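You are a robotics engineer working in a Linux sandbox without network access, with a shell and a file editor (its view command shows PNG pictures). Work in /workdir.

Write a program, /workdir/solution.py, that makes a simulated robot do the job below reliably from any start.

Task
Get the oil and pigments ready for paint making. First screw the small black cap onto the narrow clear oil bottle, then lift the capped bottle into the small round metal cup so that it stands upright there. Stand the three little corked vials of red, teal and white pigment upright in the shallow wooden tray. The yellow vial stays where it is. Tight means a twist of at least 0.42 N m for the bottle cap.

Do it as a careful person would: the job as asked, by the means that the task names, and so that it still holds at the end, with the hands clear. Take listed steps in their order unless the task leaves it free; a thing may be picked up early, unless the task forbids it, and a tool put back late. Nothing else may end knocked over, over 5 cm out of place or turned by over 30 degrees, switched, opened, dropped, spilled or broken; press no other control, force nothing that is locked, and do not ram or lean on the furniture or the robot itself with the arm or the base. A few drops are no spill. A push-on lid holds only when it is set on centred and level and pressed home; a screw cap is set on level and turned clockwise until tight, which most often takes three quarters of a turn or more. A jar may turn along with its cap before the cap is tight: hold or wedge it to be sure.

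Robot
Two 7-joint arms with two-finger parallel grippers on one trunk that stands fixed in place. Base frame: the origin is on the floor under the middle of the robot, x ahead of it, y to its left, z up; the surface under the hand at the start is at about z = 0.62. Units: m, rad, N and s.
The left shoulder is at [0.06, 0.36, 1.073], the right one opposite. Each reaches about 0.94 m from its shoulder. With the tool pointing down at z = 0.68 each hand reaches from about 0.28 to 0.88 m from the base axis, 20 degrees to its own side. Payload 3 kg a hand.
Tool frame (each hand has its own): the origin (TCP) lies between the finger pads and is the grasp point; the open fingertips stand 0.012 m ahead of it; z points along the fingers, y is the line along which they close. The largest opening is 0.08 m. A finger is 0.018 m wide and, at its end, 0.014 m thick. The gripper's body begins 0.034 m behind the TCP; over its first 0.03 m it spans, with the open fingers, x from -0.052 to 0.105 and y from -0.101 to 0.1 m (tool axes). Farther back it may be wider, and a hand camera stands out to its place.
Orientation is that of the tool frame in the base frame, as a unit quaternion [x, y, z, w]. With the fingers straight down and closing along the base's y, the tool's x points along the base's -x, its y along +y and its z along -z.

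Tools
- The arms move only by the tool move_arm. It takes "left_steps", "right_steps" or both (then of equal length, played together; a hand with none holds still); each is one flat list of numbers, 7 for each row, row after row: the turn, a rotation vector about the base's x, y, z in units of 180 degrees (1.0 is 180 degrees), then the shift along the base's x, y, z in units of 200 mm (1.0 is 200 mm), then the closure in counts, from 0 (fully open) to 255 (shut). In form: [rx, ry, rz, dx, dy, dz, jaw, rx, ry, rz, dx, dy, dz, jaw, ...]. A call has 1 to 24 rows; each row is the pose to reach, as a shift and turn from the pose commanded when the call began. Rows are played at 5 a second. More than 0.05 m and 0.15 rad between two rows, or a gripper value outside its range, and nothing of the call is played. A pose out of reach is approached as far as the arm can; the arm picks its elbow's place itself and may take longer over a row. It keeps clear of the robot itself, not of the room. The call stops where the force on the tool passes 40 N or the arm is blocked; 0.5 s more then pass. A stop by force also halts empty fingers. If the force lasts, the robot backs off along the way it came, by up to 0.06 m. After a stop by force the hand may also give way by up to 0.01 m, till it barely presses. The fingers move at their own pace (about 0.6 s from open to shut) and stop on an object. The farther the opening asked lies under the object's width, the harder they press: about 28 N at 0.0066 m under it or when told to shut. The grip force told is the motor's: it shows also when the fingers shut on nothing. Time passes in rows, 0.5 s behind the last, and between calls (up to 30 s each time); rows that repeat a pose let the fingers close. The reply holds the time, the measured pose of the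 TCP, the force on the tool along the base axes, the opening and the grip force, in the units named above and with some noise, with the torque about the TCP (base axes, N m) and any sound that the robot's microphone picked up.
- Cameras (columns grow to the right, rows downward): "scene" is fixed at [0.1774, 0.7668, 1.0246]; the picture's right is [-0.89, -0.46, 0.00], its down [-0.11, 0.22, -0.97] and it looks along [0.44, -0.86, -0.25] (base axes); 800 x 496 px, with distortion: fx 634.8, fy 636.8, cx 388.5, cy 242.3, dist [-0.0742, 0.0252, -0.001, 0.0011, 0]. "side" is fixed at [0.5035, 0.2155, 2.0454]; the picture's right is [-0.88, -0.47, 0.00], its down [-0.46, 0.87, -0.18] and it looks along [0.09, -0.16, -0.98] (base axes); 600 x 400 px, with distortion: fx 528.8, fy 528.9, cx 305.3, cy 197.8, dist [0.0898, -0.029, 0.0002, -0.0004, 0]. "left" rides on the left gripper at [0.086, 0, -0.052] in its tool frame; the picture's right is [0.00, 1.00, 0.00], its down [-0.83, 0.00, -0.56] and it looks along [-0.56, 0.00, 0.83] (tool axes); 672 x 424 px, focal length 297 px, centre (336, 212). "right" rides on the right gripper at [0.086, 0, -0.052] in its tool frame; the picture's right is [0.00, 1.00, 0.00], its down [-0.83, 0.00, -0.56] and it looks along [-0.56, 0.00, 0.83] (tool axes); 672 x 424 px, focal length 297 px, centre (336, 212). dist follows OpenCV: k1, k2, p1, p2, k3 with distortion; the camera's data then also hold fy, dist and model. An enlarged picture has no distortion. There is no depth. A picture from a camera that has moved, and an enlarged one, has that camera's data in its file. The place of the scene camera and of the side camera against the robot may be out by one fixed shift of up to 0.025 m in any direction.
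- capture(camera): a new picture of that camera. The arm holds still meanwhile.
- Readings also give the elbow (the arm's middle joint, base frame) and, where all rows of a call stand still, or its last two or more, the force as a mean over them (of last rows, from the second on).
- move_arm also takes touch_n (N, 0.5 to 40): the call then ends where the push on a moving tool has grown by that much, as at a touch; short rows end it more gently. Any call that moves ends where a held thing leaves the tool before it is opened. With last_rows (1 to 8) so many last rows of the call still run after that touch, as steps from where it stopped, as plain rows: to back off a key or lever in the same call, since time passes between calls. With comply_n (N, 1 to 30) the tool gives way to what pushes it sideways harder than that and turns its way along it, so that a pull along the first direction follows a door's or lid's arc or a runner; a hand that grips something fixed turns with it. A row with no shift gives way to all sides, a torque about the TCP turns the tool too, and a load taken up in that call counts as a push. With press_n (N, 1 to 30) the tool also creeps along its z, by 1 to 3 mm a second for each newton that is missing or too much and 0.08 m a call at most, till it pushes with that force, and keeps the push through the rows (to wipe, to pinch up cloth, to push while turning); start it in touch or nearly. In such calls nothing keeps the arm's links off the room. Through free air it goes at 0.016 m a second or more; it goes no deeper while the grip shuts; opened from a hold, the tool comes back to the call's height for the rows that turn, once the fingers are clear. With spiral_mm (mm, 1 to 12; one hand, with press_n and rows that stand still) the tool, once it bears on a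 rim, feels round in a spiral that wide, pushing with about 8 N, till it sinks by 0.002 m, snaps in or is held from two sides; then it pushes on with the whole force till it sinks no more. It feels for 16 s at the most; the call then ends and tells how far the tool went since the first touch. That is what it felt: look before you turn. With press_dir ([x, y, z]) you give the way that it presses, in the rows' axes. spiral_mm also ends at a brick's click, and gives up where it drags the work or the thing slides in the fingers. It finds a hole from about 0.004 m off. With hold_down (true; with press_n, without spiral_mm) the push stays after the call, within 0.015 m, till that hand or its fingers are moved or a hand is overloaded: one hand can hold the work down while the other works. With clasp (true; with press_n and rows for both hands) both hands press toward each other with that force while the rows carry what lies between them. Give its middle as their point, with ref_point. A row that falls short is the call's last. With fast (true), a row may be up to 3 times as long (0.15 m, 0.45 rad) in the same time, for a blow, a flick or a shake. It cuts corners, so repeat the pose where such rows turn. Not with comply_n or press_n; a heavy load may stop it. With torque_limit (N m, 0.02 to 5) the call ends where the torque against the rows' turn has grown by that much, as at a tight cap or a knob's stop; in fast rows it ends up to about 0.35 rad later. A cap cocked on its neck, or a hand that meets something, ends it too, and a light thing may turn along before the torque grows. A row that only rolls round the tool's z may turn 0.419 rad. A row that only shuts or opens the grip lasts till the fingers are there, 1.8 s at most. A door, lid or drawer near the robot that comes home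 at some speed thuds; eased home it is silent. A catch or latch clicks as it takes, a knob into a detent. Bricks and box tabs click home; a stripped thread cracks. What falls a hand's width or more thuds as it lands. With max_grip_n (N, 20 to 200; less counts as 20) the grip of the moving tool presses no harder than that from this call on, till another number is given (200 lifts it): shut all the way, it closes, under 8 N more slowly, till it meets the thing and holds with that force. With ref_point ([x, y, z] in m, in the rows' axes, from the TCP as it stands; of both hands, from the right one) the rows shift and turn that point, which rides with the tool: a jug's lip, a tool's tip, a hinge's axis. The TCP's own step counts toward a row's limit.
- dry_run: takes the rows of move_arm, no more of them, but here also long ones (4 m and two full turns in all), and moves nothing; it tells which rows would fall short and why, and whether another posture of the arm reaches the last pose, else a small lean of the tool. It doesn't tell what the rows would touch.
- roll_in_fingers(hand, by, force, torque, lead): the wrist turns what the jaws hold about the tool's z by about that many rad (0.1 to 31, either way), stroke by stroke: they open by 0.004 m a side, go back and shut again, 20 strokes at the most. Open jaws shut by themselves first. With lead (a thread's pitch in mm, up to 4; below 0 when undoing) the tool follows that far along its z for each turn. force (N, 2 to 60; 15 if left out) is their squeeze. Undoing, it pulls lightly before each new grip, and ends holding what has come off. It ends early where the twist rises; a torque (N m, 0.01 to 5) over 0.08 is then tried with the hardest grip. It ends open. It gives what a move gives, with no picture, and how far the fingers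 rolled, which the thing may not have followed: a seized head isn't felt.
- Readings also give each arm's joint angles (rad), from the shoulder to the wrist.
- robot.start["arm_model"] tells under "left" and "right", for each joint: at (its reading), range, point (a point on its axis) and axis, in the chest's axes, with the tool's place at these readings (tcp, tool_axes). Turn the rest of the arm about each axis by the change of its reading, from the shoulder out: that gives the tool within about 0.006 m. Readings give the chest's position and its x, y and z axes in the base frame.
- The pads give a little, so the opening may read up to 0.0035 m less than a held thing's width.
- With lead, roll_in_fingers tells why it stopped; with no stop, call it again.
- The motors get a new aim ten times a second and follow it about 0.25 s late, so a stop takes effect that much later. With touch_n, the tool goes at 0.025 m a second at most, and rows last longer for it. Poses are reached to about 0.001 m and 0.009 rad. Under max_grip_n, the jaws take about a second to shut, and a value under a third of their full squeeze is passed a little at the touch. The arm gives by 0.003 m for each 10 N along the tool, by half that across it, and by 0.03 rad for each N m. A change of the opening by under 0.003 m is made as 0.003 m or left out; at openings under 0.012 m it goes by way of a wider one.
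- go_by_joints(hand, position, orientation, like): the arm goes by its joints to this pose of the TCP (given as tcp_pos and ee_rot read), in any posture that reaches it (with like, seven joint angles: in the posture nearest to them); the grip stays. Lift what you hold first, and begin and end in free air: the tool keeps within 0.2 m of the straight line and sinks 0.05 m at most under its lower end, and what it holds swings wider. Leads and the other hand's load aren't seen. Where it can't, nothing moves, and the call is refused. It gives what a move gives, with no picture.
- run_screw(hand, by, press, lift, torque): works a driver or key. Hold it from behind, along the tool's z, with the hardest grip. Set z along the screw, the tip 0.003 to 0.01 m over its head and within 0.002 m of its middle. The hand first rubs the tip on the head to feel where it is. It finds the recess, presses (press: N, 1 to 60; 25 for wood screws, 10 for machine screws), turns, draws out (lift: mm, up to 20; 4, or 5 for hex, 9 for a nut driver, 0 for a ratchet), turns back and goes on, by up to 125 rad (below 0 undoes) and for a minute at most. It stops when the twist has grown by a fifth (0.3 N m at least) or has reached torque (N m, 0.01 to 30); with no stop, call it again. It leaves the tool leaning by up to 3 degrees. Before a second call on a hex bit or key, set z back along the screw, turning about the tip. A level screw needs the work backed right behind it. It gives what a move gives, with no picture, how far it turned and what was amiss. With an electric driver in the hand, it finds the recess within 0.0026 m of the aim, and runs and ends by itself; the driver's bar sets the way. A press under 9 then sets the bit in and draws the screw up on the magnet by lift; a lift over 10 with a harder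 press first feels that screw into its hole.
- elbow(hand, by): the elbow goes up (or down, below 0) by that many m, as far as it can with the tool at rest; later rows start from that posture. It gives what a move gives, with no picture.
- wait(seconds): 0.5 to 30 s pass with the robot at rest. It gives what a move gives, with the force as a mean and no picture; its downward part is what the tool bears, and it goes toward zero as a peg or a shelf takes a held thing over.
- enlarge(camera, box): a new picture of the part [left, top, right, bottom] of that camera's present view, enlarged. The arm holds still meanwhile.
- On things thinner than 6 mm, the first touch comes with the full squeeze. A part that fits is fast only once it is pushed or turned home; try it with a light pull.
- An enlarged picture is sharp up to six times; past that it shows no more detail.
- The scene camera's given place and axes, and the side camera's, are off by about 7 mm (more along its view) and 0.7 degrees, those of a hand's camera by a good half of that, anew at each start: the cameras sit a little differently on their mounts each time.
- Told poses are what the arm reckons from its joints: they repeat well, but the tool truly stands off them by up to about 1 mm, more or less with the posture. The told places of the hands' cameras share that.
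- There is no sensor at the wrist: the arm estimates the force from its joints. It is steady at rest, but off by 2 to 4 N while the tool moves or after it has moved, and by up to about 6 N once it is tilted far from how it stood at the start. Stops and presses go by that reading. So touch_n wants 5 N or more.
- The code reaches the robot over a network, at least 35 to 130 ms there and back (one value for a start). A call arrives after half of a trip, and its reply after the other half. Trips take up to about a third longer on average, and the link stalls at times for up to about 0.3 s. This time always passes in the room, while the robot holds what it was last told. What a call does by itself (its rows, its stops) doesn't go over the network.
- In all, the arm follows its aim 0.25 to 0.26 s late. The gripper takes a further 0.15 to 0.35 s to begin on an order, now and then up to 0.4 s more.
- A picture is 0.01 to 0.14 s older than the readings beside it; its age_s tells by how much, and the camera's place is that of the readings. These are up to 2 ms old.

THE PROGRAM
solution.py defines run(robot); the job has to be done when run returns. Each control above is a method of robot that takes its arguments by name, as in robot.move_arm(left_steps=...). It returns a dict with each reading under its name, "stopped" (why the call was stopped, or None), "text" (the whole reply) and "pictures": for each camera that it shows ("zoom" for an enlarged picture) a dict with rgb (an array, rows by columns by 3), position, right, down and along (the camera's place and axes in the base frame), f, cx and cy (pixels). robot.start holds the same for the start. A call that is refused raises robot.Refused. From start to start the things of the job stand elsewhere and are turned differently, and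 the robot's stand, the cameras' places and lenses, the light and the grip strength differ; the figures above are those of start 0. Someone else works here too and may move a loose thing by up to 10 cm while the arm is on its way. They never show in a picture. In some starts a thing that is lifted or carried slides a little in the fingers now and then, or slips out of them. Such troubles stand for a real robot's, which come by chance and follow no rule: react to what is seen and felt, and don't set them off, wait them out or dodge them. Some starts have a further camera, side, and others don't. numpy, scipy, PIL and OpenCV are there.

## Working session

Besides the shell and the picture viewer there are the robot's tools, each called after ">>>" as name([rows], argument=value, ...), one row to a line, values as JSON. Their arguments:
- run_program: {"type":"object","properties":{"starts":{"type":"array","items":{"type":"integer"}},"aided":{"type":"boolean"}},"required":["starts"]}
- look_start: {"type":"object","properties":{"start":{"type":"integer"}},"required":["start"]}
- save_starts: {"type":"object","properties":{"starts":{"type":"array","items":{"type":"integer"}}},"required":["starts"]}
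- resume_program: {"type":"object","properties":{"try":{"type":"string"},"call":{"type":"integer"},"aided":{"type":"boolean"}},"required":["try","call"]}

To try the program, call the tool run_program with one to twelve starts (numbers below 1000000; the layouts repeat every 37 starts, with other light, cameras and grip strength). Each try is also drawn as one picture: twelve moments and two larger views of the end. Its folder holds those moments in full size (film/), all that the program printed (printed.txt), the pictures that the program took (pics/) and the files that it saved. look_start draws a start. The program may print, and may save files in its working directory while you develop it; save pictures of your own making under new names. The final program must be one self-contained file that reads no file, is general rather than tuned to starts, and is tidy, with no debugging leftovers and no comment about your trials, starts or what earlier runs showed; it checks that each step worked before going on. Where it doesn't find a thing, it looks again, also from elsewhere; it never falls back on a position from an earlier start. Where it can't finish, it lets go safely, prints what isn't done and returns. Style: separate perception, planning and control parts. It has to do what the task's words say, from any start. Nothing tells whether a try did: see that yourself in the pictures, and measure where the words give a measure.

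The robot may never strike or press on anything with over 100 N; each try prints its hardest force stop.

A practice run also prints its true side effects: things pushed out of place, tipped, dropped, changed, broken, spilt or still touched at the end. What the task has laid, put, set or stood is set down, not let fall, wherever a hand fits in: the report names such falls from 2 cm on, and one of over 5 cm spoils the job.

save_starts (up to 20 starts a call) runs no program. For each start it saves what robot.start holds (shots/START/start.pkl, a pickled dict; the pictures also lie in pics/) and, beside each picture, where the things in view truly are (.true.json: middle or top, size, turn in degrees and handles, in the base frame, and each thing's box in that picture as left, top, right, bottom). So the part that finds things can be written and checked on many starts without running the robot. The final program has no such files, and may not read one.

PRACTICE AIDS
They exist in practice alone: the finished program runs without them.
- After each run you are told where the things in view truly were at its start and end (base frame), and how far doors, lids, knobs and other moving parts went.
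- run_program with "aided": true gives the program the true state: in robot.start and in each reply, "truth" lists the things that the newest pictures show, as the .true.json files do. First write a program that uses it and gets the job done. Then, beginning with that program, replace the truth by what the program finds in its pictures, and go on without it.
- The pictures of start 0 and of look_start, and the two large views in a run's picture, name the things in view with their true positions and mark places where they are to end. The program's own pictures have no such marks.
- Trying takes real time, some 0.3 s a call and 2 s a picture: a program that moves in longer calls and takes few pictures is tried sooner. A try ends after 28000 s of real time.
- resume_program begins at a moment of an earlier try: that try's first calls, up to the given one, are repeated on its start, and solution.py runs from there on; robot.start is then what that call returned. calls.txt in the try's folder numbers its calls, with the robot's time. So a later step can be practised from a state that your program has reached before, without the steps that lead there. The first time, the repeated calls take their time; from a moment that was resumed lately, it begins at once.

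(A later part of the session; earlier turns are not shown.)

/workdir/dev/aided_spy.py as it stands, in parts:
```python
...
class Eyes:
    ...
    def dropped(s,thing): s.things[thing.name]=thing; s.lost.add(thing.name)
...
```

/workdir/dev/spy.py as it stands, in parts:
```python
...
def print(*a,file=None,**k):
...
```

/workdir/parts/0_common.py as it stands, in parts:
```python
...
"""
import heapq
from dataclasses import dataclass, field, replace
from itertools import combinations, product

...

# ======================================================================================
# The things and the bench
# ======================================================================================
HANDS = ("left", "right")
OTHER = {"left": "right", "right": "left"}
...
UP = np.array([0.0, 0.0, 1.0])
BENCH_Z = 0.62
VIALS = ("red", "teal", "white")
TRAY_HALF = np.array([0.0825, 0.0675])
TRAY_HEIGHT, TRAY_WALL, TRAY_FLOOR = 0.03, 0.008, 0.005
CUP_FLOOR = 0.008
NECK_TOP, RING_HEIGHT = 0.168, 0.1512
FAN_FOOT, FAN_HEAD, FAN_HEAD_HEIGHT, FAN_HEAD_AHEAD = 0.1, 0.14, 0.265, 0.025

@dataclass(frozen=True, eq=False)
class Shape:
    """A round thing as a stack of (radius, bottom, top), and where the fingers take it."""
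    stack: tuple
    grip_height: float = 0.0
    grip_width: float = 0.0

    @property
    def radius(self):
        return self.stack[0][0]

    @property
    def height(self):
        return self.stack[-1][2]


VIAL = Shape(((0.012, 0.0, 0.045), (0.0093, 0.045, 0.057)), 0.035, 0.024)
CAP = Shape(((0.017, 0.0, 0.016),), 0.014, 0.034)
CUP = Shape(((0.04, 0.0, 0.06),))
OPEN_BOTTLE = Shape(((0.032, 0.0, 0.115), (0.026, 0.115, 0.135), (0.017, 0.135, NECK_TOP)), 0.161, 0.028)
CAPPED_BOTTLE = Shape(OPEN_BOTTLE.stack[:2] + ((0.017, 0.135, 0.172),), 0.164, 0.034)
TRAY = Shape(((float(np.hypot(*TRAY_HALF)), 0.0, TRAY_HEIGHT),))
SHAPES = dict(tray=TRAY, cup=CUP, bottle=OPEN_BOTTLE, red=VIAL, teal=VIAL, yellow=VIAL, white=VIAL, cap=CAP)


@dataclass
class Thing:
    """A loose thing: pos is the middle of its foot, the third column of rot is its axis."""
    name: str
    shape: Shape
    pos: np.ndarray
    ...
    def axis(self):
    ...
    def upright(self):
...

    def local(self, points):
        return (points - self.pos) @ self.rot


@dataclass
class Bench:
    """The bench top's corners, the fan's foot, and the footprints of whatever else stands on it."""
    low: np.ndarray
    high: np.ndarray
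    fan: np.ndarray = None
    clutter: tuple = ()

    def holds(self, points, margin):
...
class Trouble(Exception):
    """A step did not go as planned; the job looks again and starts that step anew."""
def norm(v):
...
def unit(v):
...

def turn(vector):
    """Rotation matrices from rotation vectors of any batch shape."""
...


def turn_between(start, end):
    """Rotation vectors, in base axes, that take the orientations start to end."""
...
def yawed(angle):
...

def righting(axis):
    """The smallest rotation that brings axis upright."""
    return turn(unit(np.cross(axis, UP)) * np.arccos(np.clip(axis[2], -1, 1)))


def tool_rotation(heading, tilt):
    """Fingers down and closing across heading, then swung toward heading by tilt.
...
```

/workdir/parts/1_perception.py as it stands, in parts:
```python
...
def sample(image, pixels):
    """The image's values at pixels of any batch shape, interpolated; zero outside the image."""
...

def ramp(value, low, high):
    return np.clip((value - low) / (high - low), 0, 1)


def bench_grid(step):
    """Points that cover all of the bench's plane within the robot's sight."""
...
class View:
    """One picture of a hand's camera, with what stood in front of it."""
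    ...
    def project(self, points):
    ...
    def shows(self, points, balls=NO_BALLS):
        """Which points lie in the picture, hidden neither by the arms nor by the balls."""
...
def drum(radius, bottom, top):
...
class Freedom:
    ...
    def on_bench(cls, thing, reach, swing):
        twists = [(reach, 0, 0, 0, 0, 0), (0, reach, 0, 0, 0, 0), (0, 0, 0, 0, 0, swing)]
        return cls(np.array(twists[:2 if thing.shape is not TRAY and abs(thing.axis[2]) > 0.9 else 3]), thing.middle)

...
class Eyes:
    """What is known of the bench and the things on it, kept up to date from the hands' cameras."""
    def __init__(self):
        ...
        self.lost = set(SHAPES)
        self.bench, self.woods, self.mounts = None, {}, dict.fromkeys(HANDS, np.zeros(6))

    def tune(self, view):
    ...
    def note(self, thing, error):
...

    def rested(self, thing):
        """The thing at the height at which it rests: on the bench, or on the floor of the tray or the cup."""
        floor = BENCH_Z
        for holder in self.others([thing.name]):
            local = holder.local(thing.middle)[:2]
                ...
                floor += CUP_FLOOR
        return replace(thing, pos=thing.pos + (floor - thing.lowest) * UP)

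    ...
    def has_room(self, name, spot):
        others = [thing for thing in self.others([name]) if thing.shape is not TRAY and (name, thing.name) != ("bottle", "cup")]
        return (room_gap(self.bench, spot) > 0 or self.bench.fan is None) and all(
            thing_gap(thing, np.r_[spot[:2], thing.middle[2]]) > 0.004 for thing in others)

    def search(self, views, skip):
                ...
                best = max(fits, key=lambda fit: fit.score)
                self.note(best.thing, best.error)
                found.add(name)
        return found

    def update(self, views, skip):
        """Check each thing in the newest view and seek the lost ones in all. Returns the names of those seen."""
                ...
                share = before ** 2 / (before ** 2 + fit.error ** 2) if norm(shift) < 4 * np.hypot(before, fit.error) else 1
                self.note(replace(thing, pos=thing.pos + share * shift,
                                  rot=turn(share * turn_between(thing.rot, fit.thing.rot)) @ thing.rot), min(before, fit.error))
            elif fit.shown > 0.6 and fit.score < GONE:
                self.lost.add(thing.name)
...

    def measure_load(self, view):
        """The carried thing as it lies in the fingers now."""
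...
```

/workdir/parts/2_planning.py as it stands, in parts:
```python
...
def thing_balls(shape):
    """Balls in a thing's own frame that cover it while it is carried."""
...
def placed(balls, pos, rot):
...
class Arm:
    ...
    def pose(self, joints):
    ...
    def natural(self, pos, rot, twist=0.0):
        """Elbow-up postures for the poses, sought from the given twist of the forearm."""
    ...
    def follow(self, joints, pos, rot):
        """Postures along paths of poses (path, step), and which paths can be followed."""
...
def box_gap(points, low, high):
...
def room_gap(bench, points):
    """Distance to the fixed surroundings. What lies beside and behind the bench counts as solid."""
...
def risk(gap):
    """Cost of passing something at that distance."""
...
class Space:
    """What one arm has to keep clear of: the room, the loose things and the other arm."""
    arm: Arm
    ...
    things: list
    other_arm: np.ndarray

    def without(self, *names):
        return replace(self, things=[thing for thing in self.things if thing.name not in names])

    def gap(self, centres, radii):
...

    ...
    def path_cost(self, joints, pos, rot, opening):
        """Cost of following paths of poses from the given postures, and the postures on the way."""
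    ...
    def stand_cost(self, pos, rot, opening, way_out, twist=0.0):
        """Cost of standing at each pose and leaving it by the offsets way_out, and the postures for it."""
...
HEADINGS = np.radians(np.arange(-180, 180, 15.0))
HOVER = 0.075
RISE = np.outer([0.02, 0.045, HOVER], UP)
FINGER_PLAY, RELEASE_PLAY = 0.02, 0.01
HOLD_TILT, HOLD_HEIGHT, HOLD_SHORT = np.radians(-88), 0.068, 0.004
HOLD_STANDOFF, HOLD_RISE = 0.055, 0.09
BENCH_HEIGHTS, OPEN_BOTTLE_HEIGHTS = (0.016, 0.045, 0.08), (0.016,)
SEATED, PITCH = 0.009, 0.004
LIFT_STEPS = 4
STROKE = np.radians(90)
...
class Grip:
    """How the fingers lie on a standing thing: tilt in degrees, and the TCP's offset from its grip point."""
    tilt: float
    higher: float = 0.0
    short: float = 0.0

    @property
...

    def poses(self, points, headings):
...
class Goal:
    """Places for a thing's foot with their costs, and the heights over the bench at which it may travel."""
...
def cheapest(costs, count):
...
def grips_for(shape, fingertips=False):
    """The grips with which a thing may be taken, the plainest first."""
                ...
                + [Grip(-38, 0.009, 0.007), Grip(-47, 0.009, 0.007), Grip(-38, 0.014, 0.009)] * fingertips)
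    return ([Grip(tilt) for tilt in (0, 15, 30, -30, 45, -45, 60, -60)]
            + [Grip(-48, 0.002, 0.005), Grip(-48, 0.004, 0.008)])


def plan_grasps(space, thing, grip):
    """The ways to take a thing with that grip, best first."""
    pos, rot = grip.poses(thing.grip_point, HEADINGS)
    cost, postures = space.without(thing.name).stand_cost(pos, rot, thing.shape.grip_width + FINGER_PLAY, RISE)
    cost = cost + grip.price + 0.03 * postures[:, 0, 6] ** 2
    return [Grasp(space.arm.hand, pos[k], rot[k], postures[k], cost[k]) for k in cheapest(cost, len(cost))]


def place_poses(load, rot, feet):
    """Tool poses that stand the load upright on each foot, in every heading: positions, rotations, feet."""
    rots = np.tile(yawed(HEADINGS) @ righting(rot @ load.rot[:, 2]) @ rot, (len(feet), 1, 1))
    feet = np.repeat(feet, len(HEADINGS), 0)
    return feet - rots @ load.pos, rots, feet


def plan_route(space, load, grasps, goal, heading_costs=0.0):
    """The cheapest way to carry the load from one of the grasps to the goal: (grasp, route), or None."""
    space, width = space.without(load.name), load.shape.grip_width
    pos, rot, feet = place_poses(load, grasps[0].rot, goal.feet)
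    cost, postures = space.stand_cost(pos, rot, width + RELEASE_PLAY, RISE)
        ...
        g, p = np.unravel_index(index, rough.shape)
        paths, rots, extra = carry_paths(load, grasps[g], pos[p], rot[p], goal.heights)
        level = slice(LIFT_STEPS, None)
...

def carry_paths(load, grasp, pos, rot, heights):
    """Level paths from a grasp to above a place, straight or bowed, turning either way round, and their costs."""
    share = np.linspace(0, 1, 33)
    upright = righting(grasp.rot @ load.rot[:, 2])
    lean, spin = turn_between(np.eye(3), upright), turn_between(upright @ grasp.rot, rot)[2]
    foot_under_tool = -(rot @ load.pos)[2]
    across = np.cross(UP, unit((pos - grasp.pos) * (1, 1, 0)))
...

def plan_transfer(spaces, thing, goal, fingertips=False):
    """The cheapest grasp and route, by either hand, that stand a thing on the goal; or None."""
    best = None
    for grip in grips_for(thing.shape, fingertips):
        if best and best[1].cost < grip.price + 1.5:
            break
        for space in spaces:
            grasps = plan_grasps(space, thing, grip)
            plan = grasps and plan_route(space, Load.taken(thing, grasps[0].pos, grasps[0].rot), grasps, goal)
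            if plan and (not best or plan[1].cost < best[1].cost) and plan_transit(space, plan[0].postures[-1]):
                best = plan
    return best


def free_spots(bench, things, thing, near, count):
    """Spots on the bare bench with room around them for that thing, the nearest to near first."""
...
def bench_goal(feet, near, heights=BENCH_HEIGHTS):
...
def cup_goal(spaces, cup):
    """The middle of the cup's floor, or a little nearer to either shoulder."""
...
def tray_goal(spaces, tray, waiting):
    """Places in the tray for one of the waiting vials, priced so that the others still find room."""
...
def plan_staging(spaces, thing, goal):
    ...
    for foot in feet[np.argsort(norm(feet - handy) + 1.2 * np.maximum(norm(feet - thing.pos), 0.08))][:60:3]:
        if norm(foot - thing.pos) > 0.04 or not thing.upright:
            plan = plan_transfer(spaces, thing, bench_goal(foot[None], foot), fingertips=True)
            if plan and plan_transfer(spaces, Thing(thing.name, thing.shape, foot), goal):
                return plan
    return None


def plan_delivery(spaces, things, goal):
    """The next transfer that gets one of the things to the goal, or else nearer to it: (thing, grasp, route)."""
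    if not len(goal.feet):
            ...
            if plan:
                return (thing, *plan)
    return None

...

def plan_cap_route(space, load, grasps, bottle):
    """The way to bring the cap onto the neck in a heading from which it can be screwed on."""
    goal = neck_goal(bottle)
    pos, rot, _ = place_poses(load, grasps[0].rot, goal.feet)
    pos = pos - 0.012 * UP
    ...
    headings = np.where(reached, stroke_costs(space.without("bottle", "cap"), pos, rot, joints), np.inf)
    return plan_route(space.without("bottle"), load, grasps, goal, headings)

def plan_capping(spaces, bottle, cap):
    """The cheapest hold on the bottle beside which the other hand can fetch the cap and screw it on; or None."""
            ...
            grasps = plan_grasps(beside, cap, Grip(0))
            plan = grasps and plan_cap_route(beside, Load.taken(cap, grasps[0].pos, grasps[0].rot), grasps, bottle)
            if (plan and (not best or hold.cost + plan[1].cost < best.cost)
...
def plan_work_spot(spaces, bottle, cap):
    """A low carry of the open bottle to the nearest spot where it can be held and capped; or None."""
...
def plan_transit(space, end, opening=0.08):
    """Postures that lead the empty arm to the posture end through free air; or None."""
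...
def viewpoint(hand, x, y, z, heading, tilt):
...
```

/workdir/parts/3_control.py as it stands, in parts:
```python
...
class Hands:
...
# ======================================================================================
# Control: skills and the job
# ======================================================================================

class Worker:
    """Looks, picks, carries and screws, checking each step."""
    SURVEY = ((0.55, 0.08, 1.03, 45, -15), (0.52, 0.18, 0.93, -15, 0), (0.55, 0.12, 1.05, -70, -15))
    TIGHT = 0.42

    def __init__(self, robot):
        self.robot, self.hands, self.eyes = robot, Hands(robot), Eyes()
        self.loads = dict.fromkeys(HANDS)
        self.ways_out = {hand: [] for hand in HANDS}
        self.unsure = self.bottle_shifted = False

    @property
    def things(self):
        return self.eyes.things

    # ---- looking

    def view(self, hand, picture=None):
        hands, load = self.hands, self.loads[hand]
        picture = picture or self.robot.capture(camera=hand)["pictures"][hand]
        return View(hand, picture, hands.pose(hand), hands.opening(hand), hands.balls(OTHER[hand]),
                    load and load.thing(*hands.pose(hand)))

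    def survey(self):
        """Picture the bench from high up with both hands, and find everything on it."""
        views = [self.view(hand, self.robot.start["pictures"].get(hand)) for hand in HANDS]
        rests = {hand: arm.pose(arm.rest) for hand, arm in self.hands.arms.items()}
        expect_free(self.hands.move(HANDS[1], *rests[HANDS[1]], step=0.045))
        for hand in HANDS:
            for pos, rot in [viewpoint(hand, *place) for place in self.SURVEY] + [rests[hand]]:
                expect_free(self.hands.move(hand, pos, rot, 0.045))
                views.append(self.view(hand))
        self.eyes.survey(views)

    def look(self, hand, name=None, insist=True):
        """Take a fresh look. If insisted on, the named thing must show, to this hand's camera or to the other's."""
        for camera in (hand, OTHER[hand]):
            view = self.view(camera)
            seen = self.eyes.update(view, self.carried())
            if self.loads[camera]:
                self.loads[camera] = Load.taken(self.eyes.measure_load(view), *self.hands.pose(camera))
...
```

View /workdir/pics/m.png

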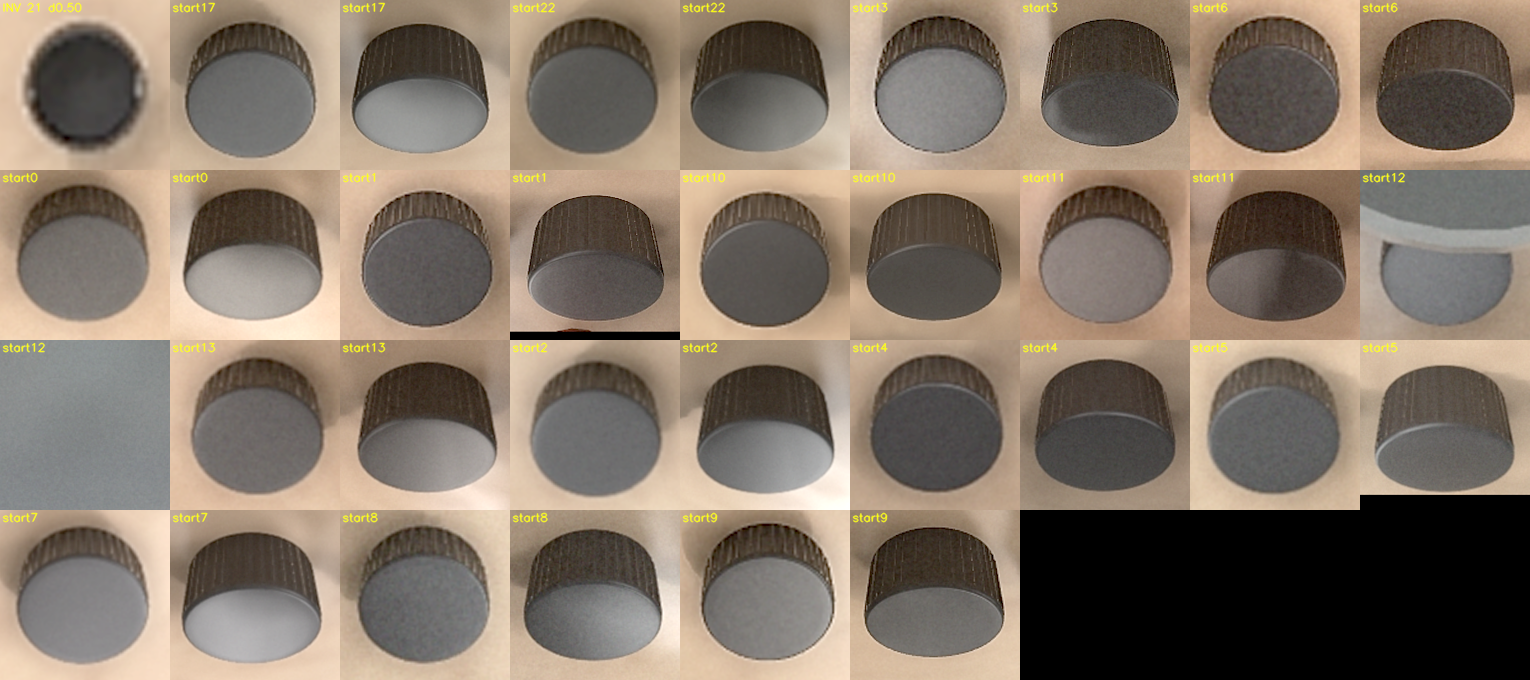

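```bash
cd /workdir && mkdir -p old && cp -r parts old/parts_a && python3 - <<'EOF'
def edit(p,pairs):
    s=open(p).read()
    for a,b in pairs:
        assert s.count(a)==1,(p,s.count(a),a)
        s=s.replace(a,b)
    open(p,'w').write(s)

edit('parts/0_common.py',[
("import heapq\n","import heapq\nfrom collections import Counter\n"),
("NECK_TOP, RING_HEIGHT = 0.168, 0.1512","NECK_TOP, RING_HEIGHT, BODY_HEIGHT = 0.168, 0.1512, 0.07"),
("""    @property
    def middle(self):
""","""    @property
    def lying(self):
        return abs(self.axis[2]) < 0.7

    @property
    def middle(self):
"""),
("""    @property
    def lowest(self):
        return self.middle[2] - abs(self.axis[2]) * self.shape.height / 2 - norm(self.axis[:2]) * self.shape.radius

    @property
    def grip_point(self):
        return self.pos + self.axis * self.shape.grip_height
""","""    @property
    def grip_point(self):
        return self.pos + self.axis * min(self.shape.grip_height, np.inf if self.upright else BODY_HEIGHT)

    @property
    def grip_width(self):
        return self.shape.grip_width if self.upright else 2 * self.shape.radius

    def sole(self, up=UP):
        \"\"\"The point under the thing's middle that is level with its lowest point.\"\"\"
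        return self.middle - up * (abs(self.axis @ up) * self.shape.height / 2 + norm(np.cross(self.axis, up)) * self.shape.radius)

    def turned(self, rotation):
        return replace(self, pos=self.middle + rotation @ (self.pos - self.middle), rot=rotation @ self.rot)
"""),
('''def righting(axis):
    """The smallest rotation that brings axis upright."""
    return turn(unit(np.cross(axis, UP)) * np.arccos(np.clip(axis[2], -1, 1)))
''','''def aligning(axis, target=UP):
    """The smallest rotation that lays axis along target."""
    return turn(unit(np.cross(axis, target)) * np.arccos(np.clip(axis @ target, -1, 1)))
'''),
('''def turn(vector):''','''def ramp(value, low, high):
    return np.clip((value - low) / (high - low), 0, 1)


def turn(vector):'''),
])

edit('parts/1_perception.py',[
('''def ramp(value, low, high):
    return np.clip((value - low) / (high - low), 0, 1)


''',''),
("twists[:2 if thing.shape is not TRAY and abs(thing.axis[2]) > 0.9 else 3]","twists[:3 if thing.shape is TRAY or thing.lying else 2]"),
('''        """The thing at the height at which it rests: on the bench, or on the floor of the tray or the cup."""
        floor = BENCH_Z
''','''        """The thing as it comes to rest: on an end or on its side, on the bench or in the tray or the cup."""
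        floor = BENCH_Z
        thing = thing.turned(aligning(thing.axis, unit(thing.axis * ((1, 1, 0) if thing.lying else UP))))
'''),
("(floor - thing.lowest) * UP","(floor - thing.sole()[2]) * UP"),
('''    def rested(self, thing):''','''    def dropped(self, thing):
        self.things[thing.name] = self.rested(thing)
        self.lost.add(thing.name)

    def capped(self):
        """From now on the cap is a part of the bottle."""
        self.shapes["bottle"] = self.things["bottle"].shape = CAPPED_BOTTLE
        del self.shapes["cap"], self.things["cap"]
        self.lost.discard("cap")

    def rested(self, thing):'''),
('''        return (room_gap(self.bench, spot) > 0 or self.bench.fan is None) and all(
''','''        bench = self.bench if name in self.things else replace(self.bench, clutter=())
        return room_gap(bench, spot) > -0.01 and all(
'''),
('''                self.note(best.thing, best.error)
''','''                self.note(best.thing, best.error)
                self.bench.clutter = tuple(box for box in self.bench.clutter if box_gap(best.thing.middle[:2], *box) > -0.01)
'''),
('''                self.note(replace(thing, pos=thing.pos + share * shift,
                                  rot=turn(share * turn_between(thing.rot, fit.thing.rot)) @ thing.rot), min(before, fit.error))
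''','''                thing = replace(thing, pos=thing.pos + share * shift,
                                rot=turn(share * turn_between(thing.rot, fit.thing.rot)) @ thing.rot)
                if thing.shape is CAP and wrong_way_round(fit.thing, view, screens):
                    thing = thing.turned(turn(np.pi * thing.rot[:, 0]))
                self.note(thing, min(before, fit.error))
'''),
('''# ======================================================================================
# Perception: the bench, and keeping track''','''def wrong_way_round(cap, view, screens):
    """Whether a near view shows the cap's hollow where its smooth top should be, or the reverse."""
    sight = view.origin - cap.middle
    facing = cap.axis @ unit(sight)
    rings = cap.pos + np.array([drum(radius, 0, 0) for radius in (0.0125, 0.0156)]) @ cap.rot.T
    rings = rings + CAP.height * cap.axis * (facing > 0)
    shown = view.shows(rings, screens).all(0)
    if abs(facing) < 0.5 or norm(sight) > 0.2 or shown.mean() < 0.6:
        return False
    inner, rim = sample(view.colour[..., 0], view.project(rings))[:, shown]
    return (np.median(np.abs(rim - inner)) > 0.2) == (facing > 0)


# ======================================================================================
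# Perception: the bench, and keeping track'''),
])

edit('parts/2_planning.py',[
('''    """What one arm has to keep clear of: the room, the loose things and the other arm."""''',
 '''    """What one arm has to keep clear of: the room, the loose things, the other arm and the grasps that failed."""'''),
('''    other_arm: np.ndarray

    def without''','''    other_arm: np.ndarray
    tried: tuple = ()

    def without'''),
("BENCH_HEIGHTS, OPEN_BOTTLE_HEIGHTS = (0.016, 0.045, 0.08), (0.016,)","LOW = 0.016\nBENCH_HEIGHTS, OPEN_BOTTLE_HEIGHTS = (LOW, 0.045, 0.08), (LOW,)"),
('''    """How the fingers lie on a standing thing: tilt in degrees, and the TCP's offset from its grip point."""
    tilt: float
    higher: float = 0.0
    short: float = 0.0
''','''    """How the fingers lie on a thing: the tool's tilt in degrees, and the TCP's offset from the grip point.

    A fallen thing is set down with the tool's tilt changed by swing.
    """
    tilt: float
    higher: float = 0.0
    short: float = 0.0
    swing: float = 0.0
'''),
('''@dataclass
class Grasp:
    hand: str
    pos: np.ndarray
    rot: np.ndarray
    postures: np.ndarray
    cost: float


@dataclass
class Load:
    """A thing in the fingers, with its pose in the tool frame."""
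    name: str
    shape: Shape
    pos: np.ndarray
    rot: np.ndarray

    @classmethod
    def taken(cls, thing, pos, rot):
        return cls(thing.name, thing.shape, (thing.pos - pos) @ rot, rot.T @ thing.rot)

    def thing(self, pos, rot):
        return Thing(self.name, self.shape, pos + rot @ self.pos, rot @ self.rot)

    def balls(self):
        balls = thing_balls(self.shape)
        return np.c_[placed(balls, self.pos, self.rot), balls[:, 3]]
''','''@dataclass
class Load:
    """A thing in the fingers, in the tool frame. It is set down upright, or else with the tool at set_tilt."""
    held: Thing
    width: float
    set_tilt: float = None

    @property
    def up(self):
        return self.held.axis if self.set_tilt is None else UP @ tool_rotation(0.0, np.radians(self.set_tilt))

    @property
    def sole(self):
        return self.held.sole(self.up)

    def balls(self):
        balls = thing_balls(self.held.shape)
        return np.c_[placed(balls, self.held.pos, self.held.rot), balls[:, 3]]


@dataclass
class Grasp:
    """A tool pose on a thing, the arm's postures from there along its way out, and what the hand then holds."""
    hand: str
    pos: np.ndarray
    rot: np.ndarray
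    postures: np.ndarray
    cost: float
    load: Load = None
'''),
('''    return ([Grip(tilt) for tilt in (0, 15, 30, -30, 45, -45, 60, -60)]
            + [Grip(-48, 0.002, 0.005), Grip(-48, 0.004, 0.008)])
''','''    tilts = (0,) * (shape is OPEN_BOTTLE) + (15, -15, 30, -30, 45, -45, 60, -60)
    return [Grip(tilt) for tilt in tilts] + [Grip(-48, 0.002, 0.005), Grip(-48, 0.004, 0.008)]


def righting_grips(shape):
    """The grips with which a fallen thing may be given a quarter turn toward upright."""
    if shape is CAP:
        return [Grip(30, swing=-80), Grip(-48, swing=80)]
    if shape is VIAL:
        return [Grip(30, swing=-90), Grip(20, swing=-82), Grip(-45, swing=85)]
    return [Grip(0, HOLD_SHORT, swing=-90)]
'''),
('''    pos, rot = grip.poses(thing.grip_point, HEADINGS)
    cost, postures = space.without(thing.name).stand_cost(pos, rot, thing.shape.grip_width + FINGER_PLAY, RISE)
    cost = cost + grip.price + 0.03 * postures[:, 0, 6] ** 2
    return [Grasp(space.arm.hand, pos[k], rot[k], postures[k], cost[k]) for k in cheapest(cost, len(cost))]
''','''    along = np.arctan2(thing.axis[1], thing.axis[0]) + np.array([0, np.pi])[[grip.swing >= 0, grip.swing <= 0]]
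    pos, rot = grip.poses(thing.grip_point, along if thing.lying else HEADINGS)
    pos[:, 2] = np.maximum(pos[:, 2], thing.sole()[2] + np.abs(rot[:, 2]) @ FINGERTIP + 0.0015)
    cost, postures = space.without(thing.name).stand_cost(pos, rot, thing.grip_width + FINGER_PLAY, RISE)
    cost = cost + grip.price + 0.03 * postures[:, 0, 6] ** 2
    for grasp in space.tried:
        cost += 2 * (grasp.hand == space.arm.hand) * (norm(pos - grasp.pos) < 0.015) * (norm(turn_between(rot, grasp.rot)) < 0.6)
    set_tilt = None if thing.upright else grip.tilt + grip.swing
    return [Grasp(space.arm.hand, pos[k], rot[k], postures[k], cost[k],
                  Load(thing.seen_from(pos[k], rot[k]), thing.grip_width, set_tilt)) for k in cheapest(cost, len(cost))]
'''),
("FINGER_PLAY, RELEASE_PLAY = 0.02, 0.01","FINGERTIP = np.array([0.009, 0.0, 0.012])\nFINGER_PLAY, RELEASE_PLAY = 0.02, 0.01"),
('''    """Tool poses that stand the load upright on each foot, in every heading: positions, rotations, feet."""
    rots = np.tile(yawed(HEADINGS) @ righting(rot @ load.rot[:, 2]) @ rot, (len(feet), 1, 1))
    feet = np.repeat(feet, len(HEADINGS), 0)
    return feet - rots @ load.pos, rots, feet


def plan_route(space, load, grasps, goal, heading_costs=0.0):
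    """The cheapest way to carry the load from one of the grasps to the goal: (grasp, route), or None."""
    space, width = space.without(load.name), load.shape.grip_width
''','''    """Tool poses that set the load down on each foot, in every heading: positions, rotations, feet."""
    rots = np.tile(yawed(HEADINGS) @ aligning(rot @ load.up) @ rot, (len(feet), 1, 1))
    feet = np.repeat(feet, len(HEADINGS), 0)
    return feet - rots @ load.sole, rots, feet


def plan_route(space, grasps, goal, heading_costs=0.0):
    """The cheapest way to the goal from one of the grasps, which all hold their load alike: (grasp, route), or None."""
    load = grasps[0].load
    space, width = space.without(load.held.name), load.width
'''),
("carry_paths(load, grasps[g], pos[p], rot[p], goal.heights)","carry_paths(grasps[g], pos[p], rot[p], goal.heights)"),
("def carry_paths(load, grasp, pos, rot, heights):","def carry_paths(grasp, pos, rot, heights):"),
("upright = righting(grasp.rot @ load.rot[:, 2])","upright = aligning(grasp.rot @ grasp.load.up)"),
("foot_under_tool = -(rot @ load.pos)[2]","foot_under_tool = -(rot @ grasp.load.sole)[2]"),
('''def plan_transfer(spaces, thing, goal, fingertips=False):
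    """The cheapest grasp and route, by either hand, that stand a thing on the goal; or None."""
    best = None
    for grip in grips_for(thing.shape, fingertips):
        if best and best[1].cost < grip.price + 1.5:
            break
        for space in spaces:
            grasps = plan_grasps(space, thing, grip)
            plan = grasps and plan_route(space, Load.taken(thing, grasps[0].pos, grasps[0].rot), grasps, goal)
            if plan and (not best or plan[1].cost < best[1].cost) and plan_transit(space, plan[0].postures[-1]):
                best = plan
    return best
''','''def lowered(space, grasp, route):
    """The route with its first stretch just over the bench, as far as there is room, so that a slip does no harm."""
    space, load, level = space.without(grasp.load.held.name), grasp.load, slice(LIFT_STEPS, None)
    balls, left = load.balls(), norm((route.pos - route.pos[-1])[level, :2])
    spare = (route.pos[-1] + route.rot[-1] @ load.sole)[2] - BENCH_Z - LOW
    paths = np.array([route.pos[level] - np.outer(spare * ramp(left, climb, climb + 0.05), UP)
                      for climb in (0.08, 0.12, 0.16, 0.22, 0.3, 9.0)])
    rots = np.broadcast_to(route.rot[level], paths.shape + (3,))
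    costs = space.path_cost(np.tile(grasp.postures[0], (len(paths), 1)), paths, rots, load.width)[0]
    costs = costs + risk(space.gap(placed(balls, paths, rots), balls[:, 3]).min(1) - 0.005)
    return replace(route, pos=paths[np.argmin(costs + np.linspace(0, 0.5, len(paths)))] if np.isfinite(costs.min())
                   else paths[-1], rot=route.rot[level])


def plan_transfer(spaces, thing, goal, grips=None):
    """The cheapest grasp and route, by either hand, that set a thing on the goal; or None."""
    best = None
    for grip, space in product(grips or grips_for(thing.shape), spaces):
        if best and best[1].cost < grip.price + 1.5 and space is spaces[0]:
            break
        grasps = plan_grasps(space, thing, grip)
        for alike in [[grasp] for grasp in grasps] if thing.lying else [grasps]:
            plan = alike and plan_route(space, alike, goal)
            if plan and (not best or plan[1].cost < best[1].cost) and plan_transit(space, plan[0].postures[-1]):
                best = plan
    return best
'''),
('''        if norm(foot - thing.pos) > 0.04 or not thing.upright:
            plan = plan_transfer(spaces, thing, bench_goal(foot[None], foot), fingertips=True)
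''','''        if norm(foot - thing.pos) > 0.04:
            plan = plan_transfer(spaces, thing, bench_goal(foot[None], foot), grips_for(thing.shape, fingertips=True))
'''),
('''def plan_delivery(spaces, things, goal):''','''def plan_righting(spaces, thing):
    """A transfer that turns a fallen thing toward upright, or first lays it where that can be done; or None."""
    centre = np.array([0.6, np.clip(thing.pos[1], -0.15, 0.15), BENCH_Z])
    near, handy = (free_spots(spaces[0].bench, spaces[0].things, thing, spot, 60)[::6] for spot in (thing.pos, centre))
    return (plan_transfer(spaces, thing, bench_goal(np.vstack([near, handy]), centre), righting_grips(thing.shape))
            or plan_transfer(spaces, thing, bench_goal(handy, centre), [Grip(tilt, 0.004 * (thing.grip_width > 0.05))
                                                                        for tilt in (0, 15, -15, 30, -30, -45)]))


def plan_delivery(spaces, things, goal):'''),
('''def plan_cap_route(space, load, grasps, bottle):''','''def plan_cap_route(space, grasps, bottle):'''),
("pos, rot, _ = place_poses(load, grasps[0].rot, goal.feet)","pos, rot, _ = place_poses(grasps[0].load, grasps[0].rot, goal.feet)"),
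('plan_route(space.without("bottle"), load, grasps, goal, headings)','plan_route(space.without("bottle"), grasps, goal, headings)'),
("plan_cap_route(beside, Load.taken(cap, grasps[0].pos, grasps[0].rot), grasps, bottle)","plan_cap_route(beside, grasps, bottle)"),
])
edit('parts/0_common.py',[
('''    def local(self, points):
        return (points - self.pos) @ self.rot
''','''    def local(self, points):
        return (points - self.pos) @ self.rot

    def seen_from(self, pos, rot):
        """The thing in the frame of a tool at that pose."""
        return replace(self, pos=(self.pos - pos) @ rot, rot=rot.T @ self.rot)

    def carried_to(self, pos, rot):
        """The thing, given in the tool's frame, with the tool at that pose."""
        return replace(self, pos=pos + rot @ self.pos, rot=rot @ self.rot)
''')])

s=open('parts/3_control.py').read()
s=s[:s.index('class Worker:')]+'''class Worker:
    """Looks, picks, carries and screws, checking each step."""
    SURVEY = ((0.55, 0.08, 1.03, 45, -15), (0.52, 0.18, 0.93, -15, 0), (0.55, 0.12, 1.05, -70, -15))
    TIGHT = 0.42

    def __init__(self, robot):
        self.robot, self.hands, self.eyes = robot, Hands(robot), Eyes()
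        self.loads = dict.fromkeys(HANDS)
        self.ways_out = {hand: [] for hand in HANDS}
        self.tried, self.missing = [], set()

    @property
    def things(self):
        return self.eyes.things

    def carried(self):
        return {load.held.name for load in self.loads.values() if load}

    def load_now(self, hand):
        return self.loads[hand].held.carried_to(*self.hands.pose(hand))

    # ---- looking

    def view(self, hand, picture=None):
        hands = self.hands
        picture = picture or self.robot.capture(camera=hand)["pictures"][hand]
        return self.eyes.tune(View(hand, picture, hands.pose(hand), hands.opening(hand), hands.balls(OTHER[hand]),
                                   self.loads[hand] and self.load_now(hand)))

    def survey(self):
        """Picture the bench from high up with both hands, and find everything on it."""
        views = [self.view(hand, self.robot.start["pictures"].get(hand)) for hand in HANDS]
        rests = {hand: arm.pose(arm.rest) for hand, arm in self.hands.arms.items()}
        self.hands.move(HANDS[1], *rests[HANDS[1]], step=0.045)
        for hand in HANDS:
            for pos, rot in [viewpoint(hand, *place) for place in self.SURVEY] + [rests[hand]]:
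                self.hands.move(hand, pos, rot, 0.045)
                views.append(self.view(hand))
        self.eyes.survey(views)

    def look(self, hand, name=None, insist=True):
        """Take a fresh look. If insisted on, the named thing must show, to this hand's camera or to the other's."""
        views, seen = [], set()
        for camera in (hand, OTHER[hand]):
            views.append(self.view(camera))
            seen |= self.eyes.update(views, self.carried() | self.missing - {name})
            if self.loads[camera]:
                self.loads[camera].held = self.eyes.measure_load(views[-1]).seen_from(*self.hands.pose(camera))
            if self.eyes.lost <= self.missing - {name} and (name is None or name in seen or not insist):
                return name in seen
        if insist and name and name not in seen:
            self.eyes.lost.add(name)
        if name in self.eyes.lost:
            raise Trouble(f"the {name} is not to be seen where it was")
        return name in seen

    def overview(self):
        """Look over the bench from more and more places, until each thing has shown or the places are used up."""
        for hand in HANDS:
            self.rest(hand)
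        views, unseen = [], set(self.eyes.shapes)
        for hand, *pose in [(hand,) for hand in HANDS] + plan_viewpoints():
            if pose:
                self.rest(OTHER[hand])
                joints, reached = self.hands.arms[hand].natural(*pose)
                way = reached and plan_transit(self.space(hand), joints)
                if not way:
                    continue
                self.hands.go(hand, way)
            views.append(self.view(hand))
            if len(views) > 4:
                self.eyes.lost |= unseen
            unseen = unseen - self.eyes.update(views, ()) | self.eyes.lost
            if not unseen:
                break
        self.missing = set(self.eyes.lost)

    def find(self, *names):
        """The named things, after a new look over the bench if one of them or anything else has got lost."""
        if self.eyes.lost - (self.missing - set(names)):
            self.overview()
        for name in self.eyes.lost.intersection(names):
            raise Trouble(f"the {name} is nowhere to be found")
        return [self.things[name] for name in names]

    # ---- getting about

    def space(self, hand, other_at_rest=False):
        hands, other = self.hands, self.hands.arms[OTHER[hand]]
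        balls = other.balls(other.rest, hands.WIDEST) if other_at_rest else hands.balls(OTHER[hand])
        things = [thing for name, thing in self.things.items() if name not in self.carried()]
        return Space(hands.arms[hand], hands.joints(hand), self.eyes.bench, things, balls, self.tried)

    def spaces(self):
        return [self.space(hand, other_at_rest=True) for hand in HANDS]

    def transit(self, hand, joints):
        way = plan_transit(self.space(hand), joints, self.hands.opening(hand))
        if way is None:
            raise Trouble(f"no free way for the {hand} arm")
        self.hands.go(hand, way)

    def rest(self, hand):
        if np.abs(self.hands.joints(hand) - self.hands.arms[hand].rest).max() > 0.3:
            self.transit(hand, self.hands.arms[hand].rest)

    def move_in(self, hand, pos, rot, step, touch):
        """A guarded move toward something, remembered so that the hand can leave the same way."""
        self.ways_out[hand].append(self.hands.aim[hand][0])
        return self.hands.move(hand, pos, rot, step, touch_n=touch)

    def back_out(self, hand):
        while self.ways_out[hand]:
            expect_free(self.hands.move(hand, self.ways_out[hand].pop(), step=0.015))

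    def let_go(self, hand):
        if self.hands.jaw[hand] == 0:
            self.hands.set_opening(hand, self.hands.opening(hand) + RELEASE_PLAY + 0.002)
        self.loads[hand] = None
        self.back_out(hand)

    # ---- picking and placing

    def approach(self, grasp, name, opening, stations):
        """Come to a grasp by way of the stations, following the thing with the camera."""
        hand, hands, planned = grasp.hand, self.hands, self.things[name]
        self.transit(hand, grasp.postures[-1])
        hands.jaw[hand], pos = opening, grasp.pos
        for k, station in enumerate(stations):
            if k and self.move_in(hand, pos + station, grasp.rot, 0.006, 10):
                raise Trouble(f"the hand touched something on the way to the {name}")
            self.look(hand, name, insist=not k)
            pos = grasp.pos + self.things[name].grip_point - planned.grip_point
            if norm(pos - grasp.pos) > 0.008 or norm(self.things[name].axis - planned.axis) > 0.15:
                raise Trouble(f"the {name} is not where it was")
            hands.settle(hand, pos + station, grasp.rot, 0.003 if station.any() else 0.0008)

    def close_on(self, hand, name, width):
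        hands = self.hands
        hands.set_opening(hand, 0.0)
        if not -0.008 < hands.opening(hand) - width < 0.003:
            raise Trouble(f"the fingers did not close on the {name} as expected")

    def pick(self, grasp):
        name, width = grasp.load.held.name, grasp.load.width
        self.tried.append(grasp)
        self.approach(grasp, name, min(width + FINGER_PLAY, self.hands.WIDEST), (RISE[-1], np.zeros(3)))
        self.close_on(grasp.hand, name, width)
        self.tried.pop()
        self.loads[grasp.hand] = replace(grasp.load)
        self.ways_out[grasp.hand].clear()

    def check_grip(self, hand, stopped=None):
        if self.hands.opening(hand) < self.loads[hand].width / 2:
            thing, self.loads[hand] = self.load_now(hand), None
            self.eyes.dropped(thing)
            raise Trouble(f"the {thing.name} slipped out of the fingers")
        expect_free(stopped)

    def carry(self, hand, planner, target=None):
        """Carry the load to above its place, following the target with the camera. Returns the place."""
        hands = self.hands
        for _ in range(4):
            here = Grasp(hand, *hands.aim[hand], hands.joints(hand)[None], 0.0, self.loads[hand])
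            plan = planner(self.space(hand), [here])
            if not plan:
                raise Trouble(f"no free way for the {here.load.held.name}")
            route, foot = lowered(self.space(hand), *plan), plan[1].foot
            anchor = target and self.things[target].local(foot)
            self.check_grip(hand, hands.move(hand, route.pos[0], route.rot[0], 0.015))
            far = int(np.sum(norm((route.pos - route.pos[-1])[:, :2]) > 0.12))
            parts = [slice(far), slice(far, None)] if target and far > 4 else [slice(None)]
            unseen = True
            for part in parts:
                self.check_grip(hand, hands.follow(hand, route.pos[part], route.rot[part], 0.02))
                unseen &= not self.look(hand, target, insist=unseen and part is parts[-1])
                if target:
                    foot = self.things[target].pos + self.things[target].rot @ anchor
                if norm(foot - route.foot) > 0.008:
                    break
            else:
                return foot
        raise Trouble(f"the {target} keeps moving")

    def line_up(self, hand, foot):
        """Bring the load level and exactly over the place. Returns the tool's pose with the load set down."""
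        load, (pos, rot) = self.loads[hand], self.hands.aim[hand]
        rot = aligning(rot @ load.up) @ rot
        down = foot - rot @ load.sole
        self.hands.settle(hand, np.r_[down[:2], pos[2]], rot, 0.0006 if load.held.shape is CAP else 0.001)
        self.check_grip(hand)
        return down, rot

    def lower(self, hand, down, rot, beyond):
        """Lower the load until it bears. Returns how far above the pose down that was."""
        hands = self.hands
        self.ways_out[hand].append(np.r_[down[:2], max(hands.pose(hand)[0][2], down[2] + HOVER)])
        stopped = hands.pose(hand)[0][2] > down[2] + 0.012 and hands.move(hand, down + 0.01 * UP, rot, 0.005, touch_n=7)
        self.check_grip(hand)
        if not stopped:
            stopped = hands.move(hand, down - beyond * UP, rot, 0.0015, touch_n=5)
            self.check_grip(hand)
        return hands.pose(hand)[0][2] - down[2] if stopped else -np.inf

    def set_down(self, hand, foot):
        name = self.loads[hand].held.name
        height = self.lower(hand, *self.line_up(hand, foot), 0.007)
        if not -0.005 < height < 0.012:
            raise Trouble(f"the {name} did not come to rest where it should")
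        self.eyes.note(self.eyes.rested(self.load_now(hand)), 0.003)
        self.let_go(hand)
        self.look(hand, name)

    def transfer(self, grasp, planner, target=None):
        self.rest(OTHER[grasp.hand])
        self.pick(grasp)
        self.set_down(grasp.hand, self.carry(grasp.hand, planner, target))

    def shift(self, grasp, route, heights=BENCH_HEIGHTS):
        """Move a thing to another spot of the bench."""
        self.transfer(grasp, partial(plan_route, goal=Goal(route.foot[None], np.zeros(1), heights)))

    def stand_up(self, thing):
        plan = plan_righting(self.spaces(), thing)
        if not plan:
            raise Trouble(f"no way to stand the {thing.name} up")
        self.shift(*plan)

    def deliver(self, things, target, goal_of):
        """Take one of the things to the target, or first to a spot from which that can be done."""
        goal = goal_of()
        plan = plan_delivery(self.spaces(), things, goal)
        if not plan:
            raise Trouble(f"no way to bring the {' or the '.join(thing.name for thing in things)} to the {target}")
        if norm(goal.feet - plan[1].foot).min() > 1e-6:
            return self.shift(*plan)
        known = self.things[target].pos

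        def planner(space, grasps):
            unmoved = norm(self.things[target].pos - known) < 0.008
            return unmoved and plan_route(space, grasps, goal) or plan_route(space, grasps, goal_of())

        return self.transfer(plan[0], planner, target)

    def put_aside(self, hand):
        self.back_out(hand)
        thing = self.load_now(hand)
        spots = free_spots(self.eyes.bench, self.space(hand).things, thing, thing.pos, 120)[::3]
        self.set_down(hand, self.carry(hand, partial(plan_route, goal=bench_goal(spots, thing.pos, BENCH_HEIGHTS + (0.2,)))))

    def put_straight_down(self, hand):
        pos, rot = self.hands.aim[hand]
        self.lower(hand, pos + (BENCH_Z - self.load_now(hand).sole()[2]) * UP, rot, 0.015)
        self.eyes.dropped(self.load_now(hand))

    def free_hands(self):
        """Set down whatever is carried, on a free spot or else where it is, and let go with both hands."""
        for hand in sorted(HANDS, key=lambda hand: not self.loads[hand]):
            for put_down in (self.put_aside, self.put_aside, self.put_straight_down):
                if self.loads[hand]:
                    self.attempt(put_down, hand)
            self.attempt(self.let_go, hand)

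    def attempt(self, action, *arguments):
        """Do something that may go wrong. Returns whether it went well."""
        try:
            action(*arguments)
        except (Trouble, self.robot.Refused) as trouble:
            print("Trouble:", trouble)
            return False
        return True

    # ---- the cap

    def hold_bottle(self, hold):
        back = -HOLD_STANDOFF * unit(hold.rot[:, 2] * (1, 1, 0))
        self.approach(hold, "bottle", self.hands.WIDEST, (back + HOLD_RISE * UP, back, np.zeros(3)))
        self.close_on(hold.hand, "bottle", 2 * OPEN_BOTTLE.radius)
        self.eyes.note(self.things["bottle"], 0.002)

    def seat_cap(self, hand):
        """Set the carried cap on the neck so that it sinks to the start of the thread."""
        hands = self.hands
        foot = self.carry(hand, lambda space, grasps: plan_cap_route(space, grasps, self.things["bottle"]), "bottle")
        down, rot = self.line_up(hand, foot)
        height = self.lower(hand, down - SEATED * UP, rot, 0.006)
        if height > SEATED / 2:
            hands.stay(hand, 10, press_n=8, spiral_mm=4)
            self.check_grip(hand)
            height = hands.pose(hand)[0][2] - down[2] + SEATED
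        if not abs(height) < SEATED / 2:
            raise Trouble("the cap does not sit on the neck")

    def regrip_cap(self, hand, pos, rot):
        self.hands.set_opening(hand, CAP.grip_width + RELEASE_PLAY)
        expect_free(self.hands.move(hand, pos, rot))
        self.close_on(hand, "cap", CAP.grip_width)

    def screw_cap(self, hand):
        """Turn the seated cap clockwise, stroke by stroke, until it takes well over the twist asked for."""
        hands, cap, rot = self.hands, self.load_now(hand), self.hands.pose(hand)[1]
        seated, start, turned = cap.grip_point, aligning(-rot[:, 2]) @ rot, 0.0
        if norm(seated - hands.pose(hand)[0]) > 0.0015 or norm(turn_between(rot, start)) > 0.03:
            self.regrip_cap(hand, seated, start)
            self.loads[hand].held = cap.seen_from(seated, start)
        for stroke in range(10):
            slack = hands.twist(hand)
            stiff = hands.play(hand, np.outer(np.linspace(0, -STROKE, 15)[1:], UP), np.zeros((14, 3)),
                               press_n=4 if stroke else 6, torque_limit=0.3)
            if not stroke and stiff:
                hands.move(hand, seated, start)
                raise Trouble("the cap sits cocked on the neck")
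            self.loads[hand] = None
            self.eyes.lost.add("cap")
            for _ in range(12 if stiff else 0):
                if hands.twist(hand) - slack > self.TIGHT + 0.22 or turn_between(hands.pose(hand)[1], start)[2] > STROKE + 0.15:
                    break
                hands.play(hand, [-0.06 * UP], [np.zeros(3)])
            turned += turn_between(hands.pose(hand)[1], start)[2]
            loaded = hands.twist(hand)
            hands.set_opening(hand, CAP.grip_width + RELEASE_PLAY)
            if loaded - hands.twist(hand) > self.TIGHT + 0.1:
                return self.eyes.capped()
            self.regrip_cap(hand, seated - PITCH * turned / (2 * np.pi) * UP, start)
        raise Trouble("the cap does not get tight")


# ======================================================================================
# Control: the job
# ======================================================================================

class Job:
    """The task's steps in their order. Each is begun anew, from what is seen, until it is done."""
    TRIES = 9

    def __init__(self, worker):
        self.worker, self.things = worker, worker.things
        self.bottle_placed = self.checked = False

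    def cap_bottle(self):
        worker = self.worker
        bottle, cap = worker.find("bottle", "cap")
        for thing in (bottle, cap):
            if not thing.upright:
                return worker.stand_up(thing)
        capping = plan_capping(worker.spaces(), bottle, cap)
        move = (not capping or capping.cost > 5 and not self.bottle_placed) and plan_work_spot(worker.spaces(), bottle, cap)
        if move:
            worker.shift(*move, OPEN_BOTTLE_HEIGHTS)
        elif not capping:
            raise Trouble("no way to hold the bottle and reach it with the cap")
        self.bottle_placed = True
        if not move:
            holder, turner = capping.hold.hand, capping.grasp.hand
            worker.rest(turner)
            worker.hold_bottle(capping.hold)
            worker.pick(capping.grasp)
            worker.seat_cap(turner)
            worker.screw_cap(turner)
            worker.let_go(turner)
            worker.rest(turner)
            worker.let_go(holder)
        return None

    def bottle_into_cup(self):
        worker = self.worker
        bottle, _ = worker.find("bottle", "cup")
        if self.in_cup():
            return
        if bottle.upright:
            worker.deliver([bottle], "cup", lambda: cup_goal(worker.spaces(), self.things["cup"]))
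        else:
            worker.stand_up(bottle)

    def vial_into_tray(self):
        worker = self.worker
        waiting = [name for name in VIALS if not self.in_tray(name)]
        _, *vials = worker.find("tray", *([name for name in waiting if name not in worker.missing] or waiting))
        vials = [vial for vial in vials if not self.in_tray(vial.name)]
        standing = [vial for vial in vials if vial.upright]
        if len(standing) < len(vials):
            worker.stand_up(next(vial for vial in vials if not vial.upright))
        elif vials:
            worker.deliver(vials, "tray", lambda: tray_goal(worker.spaces(), self.things["tray"], vials))

    def check(self):
        self.worker.overview()
        for hand in HANDS:
            self.worker.rest(hand)
        self.checked = True

    def stands(self, name):
        return name not in self.worker.eyes.lost and self.things[name].upright

    def in_cup(self):
        return self.stands("bottle") and "cup" in self.things and norm((self.things["bottle"].pos - self.things["cup"].pos)[:2]) < 0.02

    def in_tray(self, name):
        return (self.stands(name) and "tray" in self.things
                and (np.abs(self.things["tray"].local(self.things[name].pos)[:2]) < TRAY_HALF - TRAY_WALL).all())

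    def open_steps(self):
        """What is not done yet, in the order of the job, each with the step that does it if there is one."""
        capped, waiting = "cap" not in self.worker.eyes.shapes, [name for name in VIALS if not self.in_tray(name)]
        steps = [(capped, "the cap is not tight on the bottle", self.cap_bottle),
                 (self.in_cup(), "the bottle does not stand in the cup", capped and self.bottle_into_cup),
                 (not waiting, f"vials that do not stand in the tray: {', '.join(waiting)}", self.vial_into_tray),
                 (self.checked, "the hands are not back and the work is not checked", self.check)]
        return {text: step for done, text, step in steps if not done}

    def do(self):
        tries = Counter()
        while steps := [(text, step) for text, step in self.open_steps().items() if step and tries[text] < self.TRIES]:
            text, step = steps[0]
            tries[text] += 1
            self.checked = False
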